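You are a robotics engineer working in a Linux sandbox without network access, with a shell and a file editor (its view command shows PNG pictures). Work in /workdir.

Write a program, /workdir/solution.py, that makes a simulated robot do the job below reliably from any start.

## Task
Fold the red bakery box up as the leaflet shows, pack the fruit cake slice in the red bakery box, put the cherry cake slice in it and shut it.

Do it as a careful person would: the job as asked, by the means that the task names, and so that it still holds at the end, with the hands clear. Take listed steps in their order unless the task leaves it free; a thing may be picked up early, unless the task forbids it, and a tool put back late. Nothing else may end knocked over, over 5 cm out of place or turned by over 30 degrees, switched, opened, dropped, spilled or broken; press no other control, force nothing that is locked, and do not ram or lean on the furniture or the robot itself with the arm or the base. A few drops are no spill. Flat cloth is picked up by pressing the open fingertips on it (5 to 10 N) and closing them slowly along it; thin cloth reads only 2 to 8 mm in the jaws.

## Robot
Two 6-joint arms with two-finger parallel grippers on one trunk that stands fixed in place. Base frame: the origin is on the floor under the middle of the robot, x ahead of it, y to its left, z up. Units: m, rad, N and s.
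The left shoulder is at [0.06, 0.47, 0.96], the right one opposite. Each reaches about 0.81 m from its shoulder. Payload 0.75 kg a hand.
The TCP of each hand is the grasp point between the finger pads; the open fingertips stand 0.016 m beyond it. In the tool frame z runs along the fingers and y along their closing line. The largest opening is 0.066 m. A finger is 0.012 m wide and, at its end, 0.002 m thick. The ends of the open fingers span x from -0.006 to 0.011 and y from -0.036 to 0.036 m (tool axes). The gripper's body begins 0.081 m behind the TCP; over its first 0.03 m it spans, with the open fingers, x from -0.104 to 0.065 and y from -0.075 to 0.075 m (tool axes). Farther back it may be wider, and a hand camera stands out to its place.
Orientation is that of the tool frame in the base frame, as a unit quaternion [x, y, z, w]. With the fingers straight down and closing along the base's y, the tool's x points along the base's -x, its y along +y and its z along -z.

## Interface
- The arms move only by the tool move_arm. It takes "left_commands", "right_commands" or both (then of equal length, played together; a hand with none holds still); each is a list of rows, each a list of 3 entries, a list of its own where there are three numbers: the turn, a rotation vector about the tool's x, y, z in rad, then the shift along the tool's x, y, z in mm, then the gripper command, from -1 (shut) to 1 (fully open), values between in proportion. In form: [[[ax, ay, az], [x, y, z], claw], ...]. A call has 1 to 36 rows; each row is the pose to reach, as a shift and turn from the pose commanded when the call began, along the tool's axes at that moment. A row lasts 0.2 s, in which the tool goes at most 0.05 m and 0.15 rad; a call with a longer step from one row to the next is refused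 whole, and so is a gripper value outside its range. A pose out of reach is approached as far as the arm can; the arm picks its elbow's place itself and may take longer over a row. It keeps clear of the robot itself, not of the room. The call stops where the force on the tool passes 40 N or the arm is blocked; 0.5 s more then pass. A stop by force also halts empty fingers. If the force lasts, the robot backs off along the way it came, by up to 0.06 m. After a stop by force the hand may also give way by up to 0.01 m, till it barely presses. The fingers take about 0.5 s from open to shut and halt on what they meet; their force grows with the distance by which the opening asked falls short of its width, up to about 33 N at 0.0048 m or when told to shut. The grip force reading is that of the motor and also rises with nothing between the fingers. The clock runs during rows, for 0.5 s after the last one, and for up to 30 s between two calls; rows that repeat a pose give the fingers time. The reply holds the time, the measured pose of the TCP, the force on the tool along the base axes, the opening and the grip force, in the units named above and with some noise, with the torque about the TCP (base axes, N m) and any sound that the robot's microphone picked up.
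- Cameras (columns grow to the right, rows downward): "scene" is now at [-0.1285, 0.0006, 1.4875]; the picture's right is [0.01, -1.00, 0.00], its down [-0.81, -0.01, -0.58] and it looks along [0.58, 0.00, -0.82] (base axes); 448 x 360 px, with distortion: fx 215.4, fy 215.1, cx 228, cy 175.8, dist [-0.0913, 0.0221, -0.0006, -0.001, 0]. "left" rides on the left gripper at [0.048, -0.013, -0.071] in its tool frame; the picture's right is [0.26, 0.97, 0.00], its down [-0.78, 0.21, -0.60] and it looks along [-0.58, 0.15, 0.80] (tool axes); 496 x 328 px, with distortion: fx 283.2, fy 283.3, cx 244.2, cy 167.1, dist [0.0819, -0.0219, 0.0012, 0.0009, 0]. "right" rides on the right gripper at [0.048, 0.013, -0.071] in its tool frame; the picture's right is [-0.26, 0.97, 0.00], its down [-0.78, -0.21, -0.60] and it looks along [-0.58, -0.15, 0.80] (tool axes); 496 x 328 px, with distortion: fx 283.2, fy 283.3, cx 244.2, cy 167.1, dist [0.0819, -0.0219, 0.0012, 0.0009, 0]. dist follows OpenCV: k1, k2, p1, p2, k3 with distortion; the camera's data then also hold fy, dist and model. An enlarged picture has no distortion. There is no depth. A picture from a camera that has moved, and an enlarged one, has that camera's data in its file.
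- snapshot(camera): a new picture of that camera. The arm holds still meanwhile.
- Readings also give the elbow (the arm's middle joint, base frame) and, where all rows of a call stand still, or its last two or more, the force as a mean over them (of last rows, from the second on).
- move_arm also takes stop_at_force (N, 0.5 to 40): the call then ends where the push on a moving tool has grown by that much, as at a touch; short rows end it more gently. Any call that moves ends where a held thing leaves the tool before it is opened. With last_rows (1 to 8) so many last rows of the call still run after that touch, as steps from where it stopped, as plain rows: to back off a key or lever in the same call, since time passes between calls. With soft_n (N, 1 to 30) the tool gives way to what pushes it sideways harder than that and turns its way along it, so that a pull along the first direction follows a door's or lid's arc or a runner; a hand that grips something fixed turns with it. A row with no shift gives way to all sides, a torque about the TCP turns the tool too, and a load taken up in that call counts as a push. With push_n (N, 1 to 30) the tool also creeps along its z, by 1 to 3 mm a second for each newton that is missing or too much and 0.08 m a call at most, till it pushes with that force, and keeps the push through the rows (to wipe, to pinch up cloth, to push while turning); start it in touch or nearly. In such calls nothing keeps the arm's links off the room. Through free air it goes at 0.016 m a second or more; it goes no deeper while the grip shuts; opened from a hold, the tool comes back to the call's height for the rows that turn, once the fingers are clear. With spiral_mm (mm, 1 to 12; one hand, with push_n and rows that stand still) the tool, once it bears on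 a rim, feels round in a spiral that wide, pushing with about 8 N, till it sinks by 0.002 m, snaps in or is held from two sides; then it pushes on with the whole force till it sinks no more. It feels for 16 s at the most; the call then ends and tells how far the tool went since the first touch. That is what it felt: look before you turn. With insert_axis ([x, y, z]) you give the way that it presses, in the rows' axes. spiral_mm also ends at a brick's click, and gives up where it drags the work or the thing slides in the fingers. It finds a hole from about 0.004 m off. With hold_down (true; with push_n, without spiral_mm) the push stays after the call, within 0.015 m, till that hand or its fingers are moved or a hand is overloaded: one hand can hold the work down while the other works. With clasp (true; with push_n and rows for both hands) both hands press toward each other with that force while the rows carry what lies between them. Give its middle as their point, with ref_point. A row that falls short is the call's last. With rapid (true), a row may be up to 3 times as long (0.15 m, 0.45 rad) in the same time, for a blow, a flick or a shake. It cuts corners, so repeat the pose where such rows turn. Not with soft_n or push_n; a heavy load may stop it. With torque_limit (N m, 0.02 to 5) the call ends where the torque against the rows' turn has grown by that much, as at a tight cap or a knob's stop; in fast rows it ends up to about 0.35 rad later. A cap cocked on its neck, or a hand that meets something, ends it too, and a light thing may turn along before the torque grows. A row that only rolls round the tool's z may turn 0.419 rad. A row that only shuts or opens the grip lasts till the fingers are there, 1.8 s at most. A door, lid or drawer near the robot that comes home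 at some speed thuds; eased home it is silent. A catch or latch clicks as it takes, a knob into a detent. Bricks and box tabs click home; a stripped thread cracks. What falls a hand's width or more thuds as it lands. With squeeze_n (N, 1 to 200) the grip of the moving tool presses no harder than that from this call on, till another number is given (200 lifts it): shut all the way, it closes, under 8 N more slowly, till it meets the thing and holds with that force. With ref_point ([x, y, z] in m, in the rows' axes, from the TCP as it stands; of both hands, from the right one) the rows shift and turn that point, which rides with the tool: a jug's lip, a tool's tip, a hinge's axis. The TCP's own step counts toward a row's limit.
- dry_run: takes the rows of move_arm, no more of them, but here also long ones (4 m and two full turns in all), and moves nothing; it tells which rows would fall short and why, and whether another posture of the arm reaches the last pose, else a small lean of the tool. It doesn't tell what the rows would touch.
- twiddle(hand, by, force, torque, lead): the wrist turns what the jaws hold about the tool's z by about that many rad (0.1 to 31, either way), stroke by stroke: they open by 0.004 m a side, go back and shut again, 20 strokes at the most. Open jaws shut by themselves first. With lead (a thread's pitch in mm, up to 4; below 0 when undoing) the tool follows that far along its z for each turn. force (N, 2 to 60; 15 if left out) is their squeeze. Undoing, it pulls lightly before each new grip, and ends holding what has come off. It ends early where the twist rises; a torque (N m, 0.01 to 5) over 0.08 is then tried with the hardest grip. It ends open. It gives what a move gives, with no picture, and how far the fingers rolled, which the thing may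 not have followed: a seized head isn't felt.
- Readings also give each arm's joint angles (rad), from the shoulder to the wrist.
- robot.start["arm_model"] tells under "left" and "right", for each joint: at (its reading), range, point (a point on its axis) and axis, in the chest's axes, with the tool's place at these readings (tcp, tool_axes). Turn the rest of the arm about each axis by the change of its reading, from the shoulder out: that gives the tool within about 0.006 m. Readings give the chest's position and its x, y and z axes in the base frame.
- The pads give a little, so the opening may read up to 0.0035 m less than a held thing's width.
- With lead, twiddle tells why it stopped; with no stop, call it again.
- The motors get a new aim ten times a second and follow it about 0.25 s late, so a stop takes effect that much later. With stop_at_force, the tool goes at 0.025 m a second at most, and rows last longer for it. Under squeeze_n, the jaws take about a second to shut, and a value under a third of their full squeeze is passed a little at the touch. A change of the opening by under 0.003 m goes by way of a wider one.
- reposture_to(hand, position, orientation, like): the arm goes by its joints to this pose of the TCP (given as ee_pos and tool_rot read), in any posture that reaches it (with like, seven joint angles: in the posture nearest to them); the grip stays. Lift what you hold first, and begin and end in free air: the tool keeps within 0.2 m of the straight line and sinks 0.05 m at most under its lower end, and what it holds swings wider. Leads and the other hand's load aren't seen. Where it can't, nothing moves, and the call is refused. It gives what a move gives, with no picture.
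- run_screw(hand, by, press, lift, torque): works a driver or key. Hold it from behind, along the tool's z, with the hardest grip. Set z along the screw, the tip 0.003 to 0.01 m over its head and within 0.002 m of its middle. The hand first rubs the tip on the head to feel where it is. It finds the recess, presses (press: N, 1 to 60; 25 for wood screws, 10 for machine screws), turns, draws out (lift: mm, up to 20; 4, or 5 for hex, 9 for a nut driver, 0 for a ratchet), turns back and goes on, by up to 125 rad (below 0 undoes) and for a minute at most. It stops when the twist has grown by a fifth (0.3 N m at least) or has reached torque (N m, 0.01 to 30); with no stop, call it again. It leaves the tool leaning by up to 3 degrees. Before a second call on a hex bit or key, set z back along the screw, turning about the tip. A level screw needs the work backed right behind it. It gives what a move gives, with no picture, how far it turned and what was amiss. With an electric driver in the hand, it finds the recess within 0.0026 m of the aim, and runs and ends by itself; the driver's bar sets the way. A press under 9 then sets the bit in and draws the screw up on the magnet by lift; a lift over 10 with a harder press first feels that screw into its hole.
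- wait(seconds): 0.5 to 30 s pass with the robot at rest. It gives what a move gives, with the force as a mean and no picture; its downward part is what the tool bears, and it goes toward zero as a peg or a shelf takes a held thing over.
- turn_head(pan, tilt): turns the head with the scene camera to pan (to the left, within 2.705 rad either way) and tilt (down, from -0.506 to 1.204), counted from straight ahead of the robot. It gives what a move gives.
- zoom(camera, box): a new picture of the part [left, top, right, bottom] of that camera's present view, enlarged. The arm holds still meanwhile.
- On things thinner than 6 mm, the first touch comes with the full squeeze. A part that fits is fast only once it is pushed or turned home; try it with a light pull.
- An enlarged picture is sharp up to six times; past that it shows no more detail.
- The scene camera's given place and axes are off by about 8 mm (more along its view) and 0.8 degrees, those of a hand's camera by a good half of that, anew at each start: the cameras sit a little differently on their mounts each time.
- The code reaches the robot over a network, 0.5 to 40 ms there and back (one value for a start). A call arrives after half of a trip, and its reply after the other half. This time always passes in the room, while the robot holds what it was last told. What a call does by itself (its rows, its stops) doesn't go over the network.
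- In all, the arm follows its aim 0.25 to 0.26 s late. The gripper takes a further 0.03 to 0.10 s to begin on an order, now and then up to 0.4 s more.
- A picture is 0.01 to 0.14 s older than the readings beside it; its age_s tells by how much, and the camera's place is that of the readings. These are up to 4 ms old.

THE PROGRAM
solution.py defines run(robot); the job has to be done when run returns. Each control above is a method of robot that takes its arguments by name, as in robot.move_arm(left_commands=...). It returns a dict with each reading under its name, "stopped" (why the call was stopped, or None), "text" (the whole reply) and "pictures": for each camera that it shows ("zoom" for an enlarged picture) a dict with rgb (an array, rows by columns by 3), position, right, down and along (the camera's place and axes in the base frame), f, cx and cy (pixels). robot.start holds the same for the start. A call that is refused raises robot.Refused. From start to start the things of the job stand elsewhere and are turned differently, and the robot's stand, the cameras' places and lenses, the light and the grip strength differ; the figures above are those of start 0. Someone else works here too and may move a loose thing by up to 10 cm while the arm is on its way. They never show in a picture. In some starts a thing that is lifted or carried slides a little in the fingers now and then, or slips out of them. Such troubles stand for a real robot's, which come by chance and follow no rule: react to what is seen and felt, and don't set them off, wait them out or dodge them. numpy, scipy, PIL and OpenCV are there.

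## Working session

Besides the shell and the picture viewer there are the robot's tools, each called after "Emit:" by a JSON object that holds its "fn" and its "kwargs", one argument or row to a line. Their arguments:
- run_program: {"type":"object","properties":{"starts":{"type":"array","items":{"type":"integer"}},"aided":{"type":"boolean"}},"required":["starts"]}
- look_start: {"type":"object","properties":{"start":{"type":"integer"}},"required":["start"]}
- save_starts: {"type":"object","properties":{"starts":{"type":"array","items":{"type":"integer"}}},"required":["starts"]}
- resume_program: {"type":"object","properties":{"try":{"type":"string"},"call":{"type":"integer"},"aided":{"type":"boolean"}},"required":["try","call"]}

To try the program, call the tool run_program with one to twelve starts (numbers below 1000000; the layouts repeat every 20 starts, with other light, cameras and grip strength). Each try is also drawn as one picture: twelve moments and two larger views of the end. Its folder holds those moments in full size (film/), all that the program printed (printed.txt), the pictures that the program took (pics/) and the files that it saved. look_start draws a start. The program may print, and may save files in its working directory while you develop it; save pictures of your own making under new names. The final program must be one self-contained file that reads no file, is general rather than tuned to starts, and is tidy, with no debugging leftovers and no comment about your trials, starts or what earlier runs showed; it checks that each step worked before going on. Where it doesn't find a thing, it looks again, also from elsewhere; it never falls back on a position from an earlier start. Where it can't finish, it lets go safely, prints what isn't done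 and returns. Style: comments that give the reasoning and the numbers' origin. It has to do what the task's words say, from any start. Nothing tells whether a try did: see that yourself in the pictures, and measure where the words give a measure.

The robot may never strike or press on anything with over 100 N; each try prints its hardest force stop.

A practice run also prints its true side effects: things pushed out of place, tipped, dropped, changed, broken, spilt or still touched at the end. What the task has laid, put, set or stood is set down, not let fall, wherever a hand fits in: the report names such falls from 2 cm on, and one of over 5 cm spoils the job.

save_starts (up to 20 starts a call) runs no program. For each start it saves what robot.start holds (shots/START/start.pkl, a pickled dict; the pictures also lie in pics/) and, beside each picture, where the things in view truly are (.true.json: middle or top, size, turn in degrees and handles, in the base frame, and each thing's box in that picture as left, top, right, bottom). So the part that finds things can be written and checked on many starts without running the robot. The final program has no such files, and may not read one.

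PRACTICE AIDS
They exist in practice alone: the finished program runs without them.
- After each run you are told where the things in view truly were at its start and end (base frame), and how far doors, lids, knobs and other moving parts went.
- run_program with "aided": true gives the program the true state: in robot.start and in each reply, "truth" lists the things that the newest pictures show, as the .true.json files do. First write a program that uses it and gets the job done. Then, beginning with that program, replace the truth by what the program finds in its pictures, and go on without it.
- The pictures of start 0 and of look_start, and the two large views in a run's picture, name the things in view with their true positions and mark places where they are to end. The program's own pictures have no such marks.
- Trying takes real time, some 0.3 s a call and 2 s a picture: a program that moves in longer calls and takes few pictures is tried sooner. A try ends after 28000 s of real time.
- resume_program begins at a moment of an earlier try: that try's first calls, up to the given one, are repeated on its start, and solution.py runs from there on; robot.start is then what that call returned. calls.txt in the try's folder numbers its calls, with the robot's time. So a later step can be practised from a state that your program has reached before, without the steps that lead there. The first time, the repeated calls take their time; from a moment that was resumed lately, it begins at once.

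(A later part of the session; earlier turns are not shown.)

```bash
cd /workdir; cat dev/debug.py dev/setup.py dev/res.py dev/build.sh dev/last.sh dev/mont.py; cat dev/e1.py
```

```text
DBG={'views':[],'n':0,'f':open('log.txt','w')}
np.set_printoptions(precision=1)
def log(*a): print(*a,file=DBG['f'],flush=True)
def true_angles(r):
    d={t['name']:t for t in r.get('truth') or []}
    return {n:d['red bakery box '+v]['now'] for n,v in TRUE.items() if 'red bakery box '+v in d},d.get('red bakery box')
def tr(s,tag='',h=None):
    a,b=true_angles(s.r)
    log(f'#{s.calls}',tag,'TRUE',' '.join(f'{k}={v:.1f}' for k,v in a.items() if abs(v)>.25),(b['centre'],b['yaw'],b['tilt']) if b else '',f"{s.pose(h)[0]} F{s.r[h+'_ft_force']} w{s.r[h+'_grip_width']*1000:.1f}" if h else '')
def debug_view(s,name,c,q,info,tag,r):
    DBG['n']+=1; s.calls+=1; a,b=true_angles(r); e=s.w.ang()
    if 'truth' in r: s.r['truth']=r['truth']
    log(f"#{s.calls} v{DBG['n']}",name,tag,(info['inl'],info['n'],round(info['z'],1)) if info else None,'box',s.w.x[:2],round(np.degrees(s.w.x[2]),1),' '.join(f"{k}={v:.0f}"+(f"/{a[k]:.0f}" if k in a else '') for k,v in e.items() if abs(v)>1.5 or abs(a.get(k,0))>1.5),(b['centre'],b['yaw'],b['tilt']) if b else '')
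    cv2.imwrite(f"v{DBG['n']:03d}_{name}.jpg",draw(s.w.camera(name,c,q),e)[...,::-1])
def save_state(s,name='state'):
    pickle.dump(DBG['views'],open('views.pkl','wb'))
DBG['states']={}
def snap(s):
    DBG['states'][s.calls]=pickle.dumps({k:v for k,v in s.__dict__.items() if k not in('robot','r','w')}|{'w':s.w.__dict__})
_took=Rig.took
def _took2(s,r): _took(s,r); snap(s)
Rig.took=_took2
_dv=debug_view
def debug_view(s,*a): _dv(s,*a); snap(s)
def save_state(s):
    pickle.dump(DBG['views'],open('views.pkl','wb')); pickle.dump(DBG['states'],open('states.pkl','wb'))
def resumed(robot):
    import base64
    d=pickle.loads(base64.b64decode(RESUME)); w=World.__new__(World); w.__dict__.update(d.pop('w')); s=Rig.__new__(Rig); s.aimq={}; s.goal={}; s.load={h:np.zeros(3) for h in HANDS}; s.__dict__.update(d); s.w=w; s.robot=robot; s.r=robot.start
    if 'left_ee_pos' not in s.r: s.took(robot.wait(seconds=.5))
    return s
def setup(robot):
    b=[t for t in robot.start['truth'] if t['name']=='red bakery box'][0]
    w=World(b['centre'][0]*1000,b['centre'][1]*1000,np.radians(b['yaw'])); w.P[:3,:3]=np.diag([1,1,.005])**2
    s=Rig(robot,w)
    for h in HANDS: log(h,s.calibrate(h,robot.start['pictures'][h],robot.start))
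    return s
def fin(p,R,side,w=66.):
    """tool tip-centre for a given place of one fingertip"""
    return np.asarray(p,float)-R[:,1]*side*w/2
def gap(s):
    def al(h):
        p,R=s.w.true(h,s.q[h]); f=finger_spheres(33+33*s.claw[h]); b=BODY; S=np.vstack([f,b]); return np.c_[S[:,:3]@R.T+p*1000,S[:,3]]
    S,T=al('left'),al('right'); return round((np.linalg.norm(S[:,None,:3]-T[None,:,:3],axis=2)-S[:,None,3]-T[None,:,3]).min())
def first_looks(s):
    s.jump('left',s.solve('left',np.array([-90,130,130.]),aim(-50,0)))
    s.look('left',reaches=(35,25,15,8,5,3,3))
    s.jump('right',s.solve('right',np.array([-20,-120,110.]),aim(55,10)))
    s.look('right',reaches=(35,25,15,8,5,3,3))
    s.look('scene',reaches=(20,12,8,5,3,3))
def zoom_tip(s,h,P,k=45):
    c=s.robot.start['pictures'][h] if 'pictures' in s.robot.start and h in s.robot.start['pictures'] else dict(f=283.2,cx=244.2,cy=167.1)
    u,v=project({**s.w.mount[h],'f':283.2,'cx':244.2,'cy':167.1},P); u=np.clip(u,k,495-k); v=np.clip(v,k*.7,327-k*.7)
    s.robot.zoom(camera=h,box=[int(u-k),int(v-k*.7),int(u+k),int(v+k*.7)]); s.calls+=1
def sync(s):
    a,b=true_angles(s.r)
    for n,v in a.items(): s.w.expect(n,v,1.)
import sys,pickle,base64,glob
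d=glob.glob(f'/workdir/runs/{int(sys.argv[1]):03d}_*')[0]
open('/workdir/dev/resume.py','w').write('RESUME=%r\n'%base64.b64encode(pickle.load(open(d+'/states.pkl','rb'))[int(sys.argv[2])]))
print(d, [l for l in open(d+'/calls.txt') if l.split()[0]==sys.argv[2]])
cd /workdir; cat dev/base.py dev/model.py dev/shape.py dev/core.py dev/debug.py "$@" > solution.py
d=$(ls -d /workdir/runs/* | tail -1); echo $d; cat $d/log.txt; cat $d/printed.txt | tail -8
import sys,glob
from PIL import Image, ImageDraw
# usage: mont.py cols scale files...
cols=int(sys.argv[1]); sc=float(sys.argv[2]); fs=sys.argv[3:]
ims=[Image.open(f).convert('RGB') for f in fs]
w=int(max(i.width for i in ims)*sc); h=int(max(i.height for i in ims)*sc)
W=Image.new('RGB',(w*cols,h*((len(ims)+cols-1)//cols)))
for i,(f,im) in enumerate(zip(fs,ims)):
    im=im.resize((int(im.width*sc),int(im.height*sc)),Image.LANCZOS); ImageDraw.Draw(im).text((3,3),f.split('/')[-1][:-4],fill=(0,255,0)); W.paste(im,((i%cols)*w,(i//cols)*h))
W.save('/workdir/pics/m.png')
def run(robot):
    s=resumed(robot); h='left'; t0=time.time()
    try:
        def tool(t): return Ry(-np.radians(t))@aim(-90,0,0)
        sd=-np.sign(tool(0)[0,1])
        def tips():
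            p,R=s.pose(h); w=s.r[h+'_grip_width']*500; return p+R[:,1]*sd*w,p-R[:,1]*sd*w,w
        def T(tag):
            o,i,w=tips(); tr(s,f'{tag} out {o} in {i} w {2*w:.1f} F {s.r[h+"_ft_force"]} T {s.r[h+"_torque"]} gf {s.r[h+"_grip_force"]}')
        zi,zo,t=4.1,1.3,1.9
        s.go(h,([-101.5,0,(zi+zo)/2],tool(t),1,[0,0,-26])); T('both')
        s.grip(h,.2,squeeze_n=6); T('shut')
        o,A,w=tips(); A[2]=zi
        for aa in ((3,),(10,),(20,30),(40,48)):
            s.go(h,*[(A+tool(t-a)[:,1]*sd*w,tool(t-a),None,[0,0,-24]) for a in aa],turn=.12); T(f'roll {aa}')
        s.grip(h,1); T('open')
        p,R=s.pose(h); s.go(h,(p-R[:,2]*20+[0,0,10],R)); T('away')
    finally: save_state(s); log(time.time()-t0)
```

View /workdir/pics/leaf2.png

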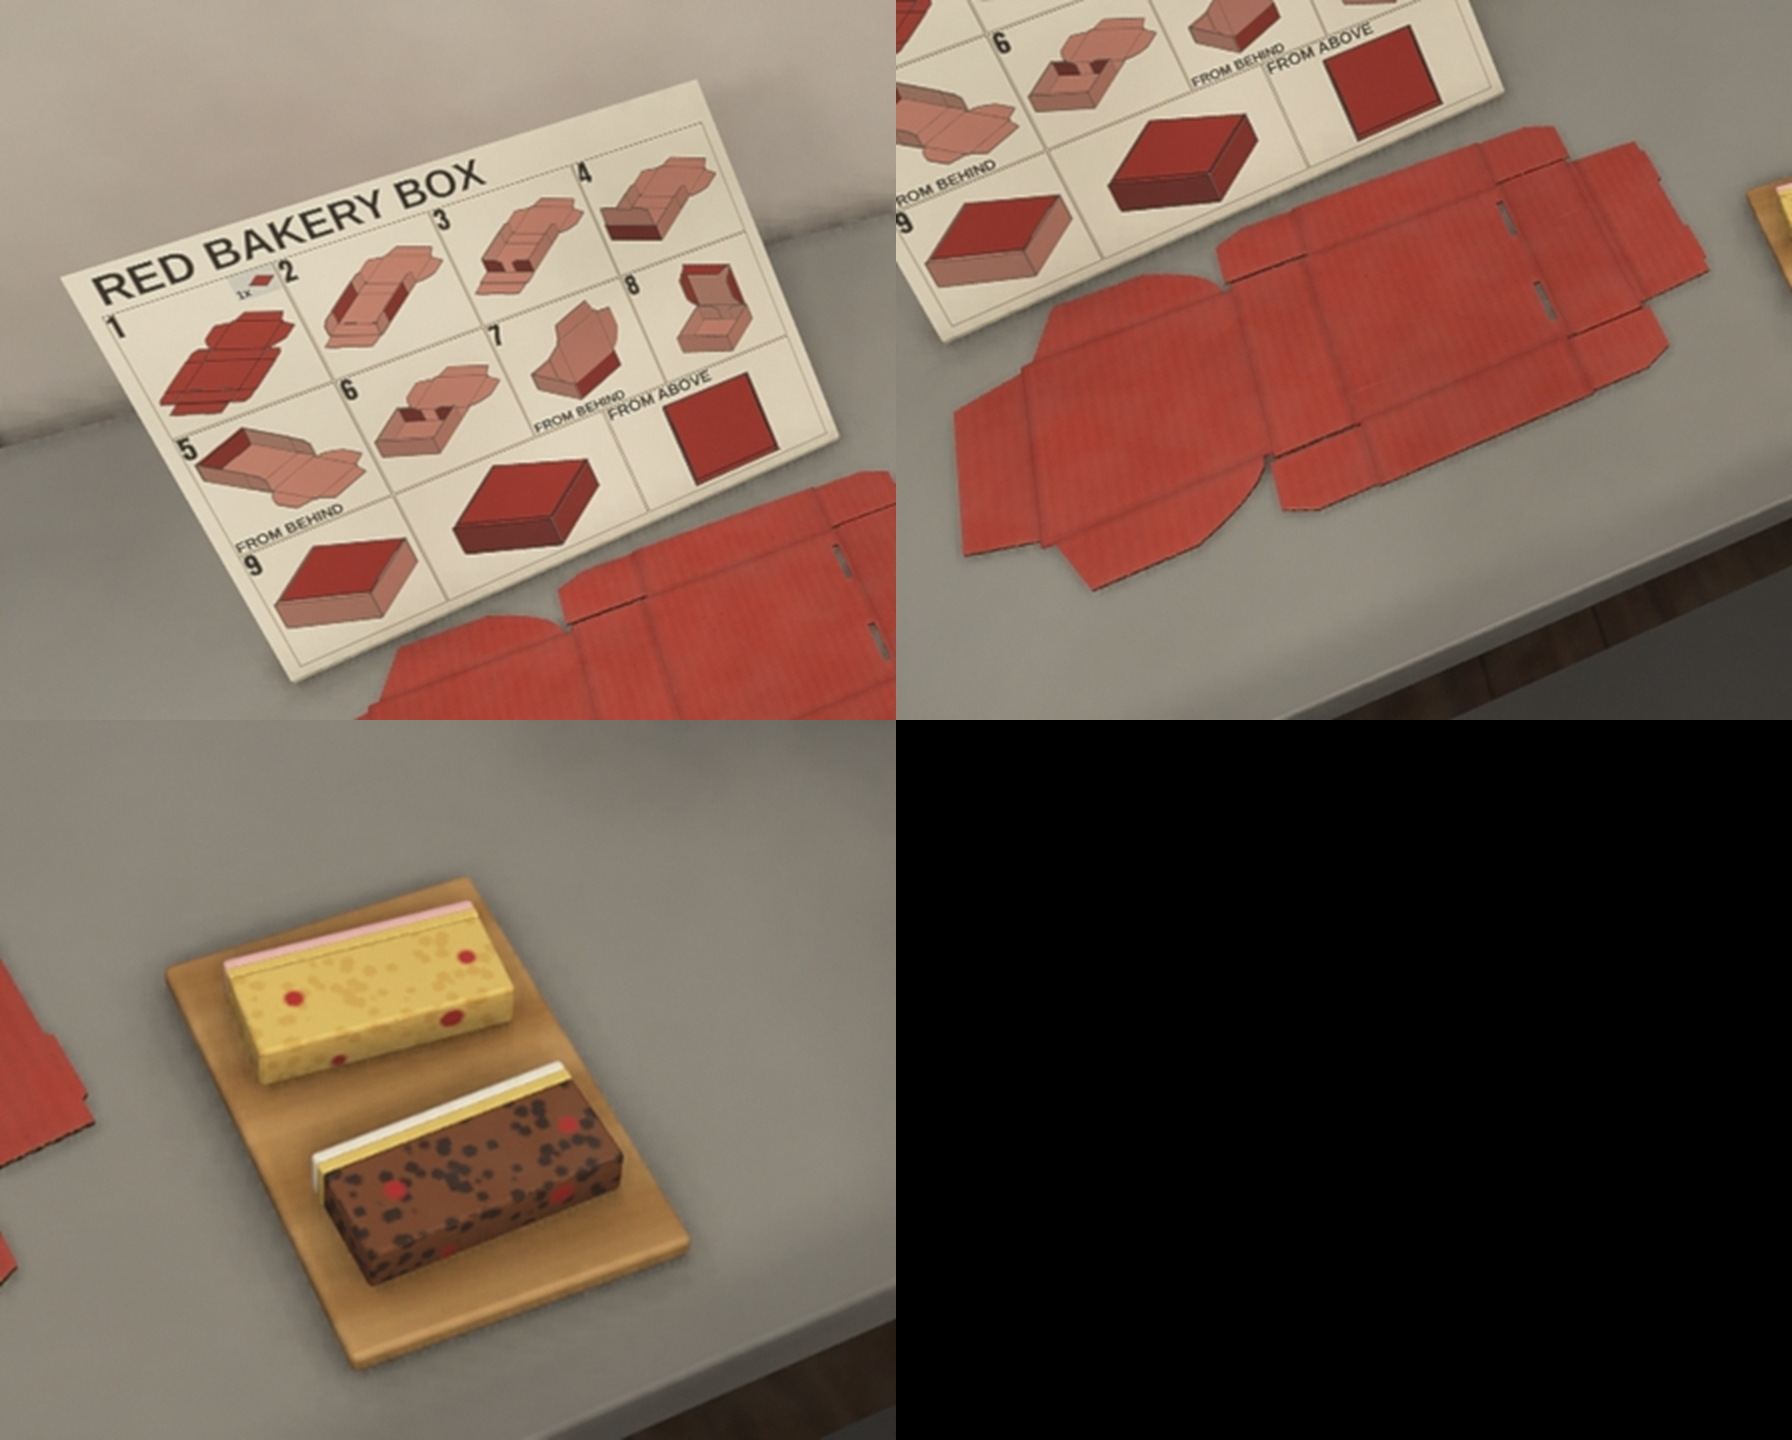

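View /workdir/start0/pics/000_scene.png

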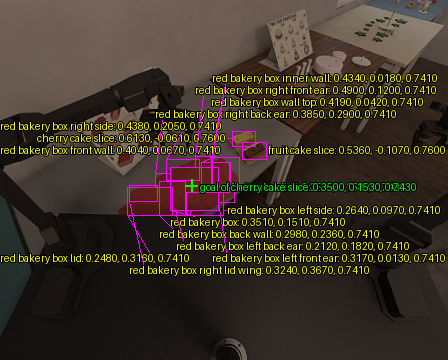

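```bash
cd /workdir; cat shots/0/pics/*scene.true.json | python3 -c "
import json,sys
for t in json.load(sys.stdin): print({k:v for k,v in t.items() if k!='box'})" | cut -c1-400; ls runs; ls runs/024*; cat runs/024*/log.txt | cut -c1-200
```

```text
002_start1
003_start10
004_start4
005_start10
006_start4
007_start4
008_start4
009_start10
010_start4
011_start17
012_start17
013_start4
014_start4
015_start4
016_start4
017_start4
018_start4
019_start4
020_start4
021_start4
022_start4
023_start4
024_start4
025_start0
026_start0
calls.txt
film
film.png
log.txt
pics
printed.txt
solution.py
states.pkl
v001_left.jpg
v002_left.jpg
v003_scene.jpg
views.pkl
#27 v1 left  (117, 117, 0.8) box [423.6  -8.1] -7.6 sideL=10/10 ([0.424, -0.007, 0.741], -8.0, 0)
#28 gap 80 tip [-135.4    8.7   20.2] F [6.6, -18.6, -6.9] TRUE sideL=10.1 ([0.424, -0.007, 0.741], -8.0, 0) 
#29 gap 74 tip [-125.    10.7    3.3] F [-8.5, 16.1, 5.4] TRUE sideL=10.1 ([0.424, -0.007, 0.741], -8.0, 0) 
#30 gap 67 tip [-116.9    9.7   22.8] F [-4.7, 3.4, -12.2] TRUE sideL=33.7 ([0.424, -0.007, 0.741], -8.0, 0) 
#31 gap 70 tip [-122.1    8.2    8.2] F [0.5, -5.0, 4.7] TRUE sideL=18.1 ([0.424, -0.007, 0.741], -8.0, 0) 
#32 gap 57 tip [-100.5    9.6   34.2] F [-8.4, 13.6, -3.7] TRUE sideL=57.8 ([0.424, -0.007, 0.741], -8.0, 0) 
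#33 gap 66 tip [-113.7   10.3   21.3] F [1.1, -4.4, 2.0] TRUE sideL=36.6 ([0.424, -0.007, 0.741], -8.0, 0) 
#34 gap 38 tip [-81.9  10.7  41.1] F [-11.7, 20.5, 0.7] TRUE sideL=85.5 ([0.423, -0.007, 0.741], -8.0, 0) 
#35 gap 58 tip [-100.8   10.5   36.9] F [8.5, -19.1, -7.0] TRUE sideL=59.0 ([0.423, -0.007, 0.741], -8.0, 0) 
#36 gap 23 tip [-66.3   7.6  40.9] F [-12.6, 18.2, 3.8] TRUE sideL=108.6 ([0.423, -0.007, 0.741], -8.0, 0) 
#37 gap 42 tip [-86.    8.8  42.7] F [8.5, -20.0, -5.7] TRUE sideL=80.0 ([0.423, -0.007, 0.741], -8.0, 0) 
#38 gap 9 tip [-52.7   6.7  34.1] F [-12.7, 18.3, 4.3] TRUE sideL=130.3 ([0.423, -0.007, 0.741], -8.0, 0) 
#39 gap 28 tip [-71.2   9.6  43.2] F [9.3, -19.9, -5.5] TRUE sideL=101.2 ([0.423, -0.007, 0.741], -8.0, 0) 
#40 waited TRUE sideL=99.5 ([0.423, -0.007, 0.741], -8.0, 0) 
#41 v2 left  (174, 181, 0.7) box [422.7  -7.7] -7.6 sideL=100/100 ([0.423, -0.007, 0.741], -8.0, 0)
#42 v3 scene  (259, 260, 1.1) box [422.2  -7. ] -8.1 sideL=100/100 ([0.423, -0.007, 0.741], -8.0, 0)Traceback (most recent call last):
  File "<string>", line 3, in <module>
    for t in json.load(sys.stdin): print({k:v for k,v in t.items() if k!='box'})
                                                         ^^^^^^^
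AttributeError: 'str' object has no attribute 'items'
```

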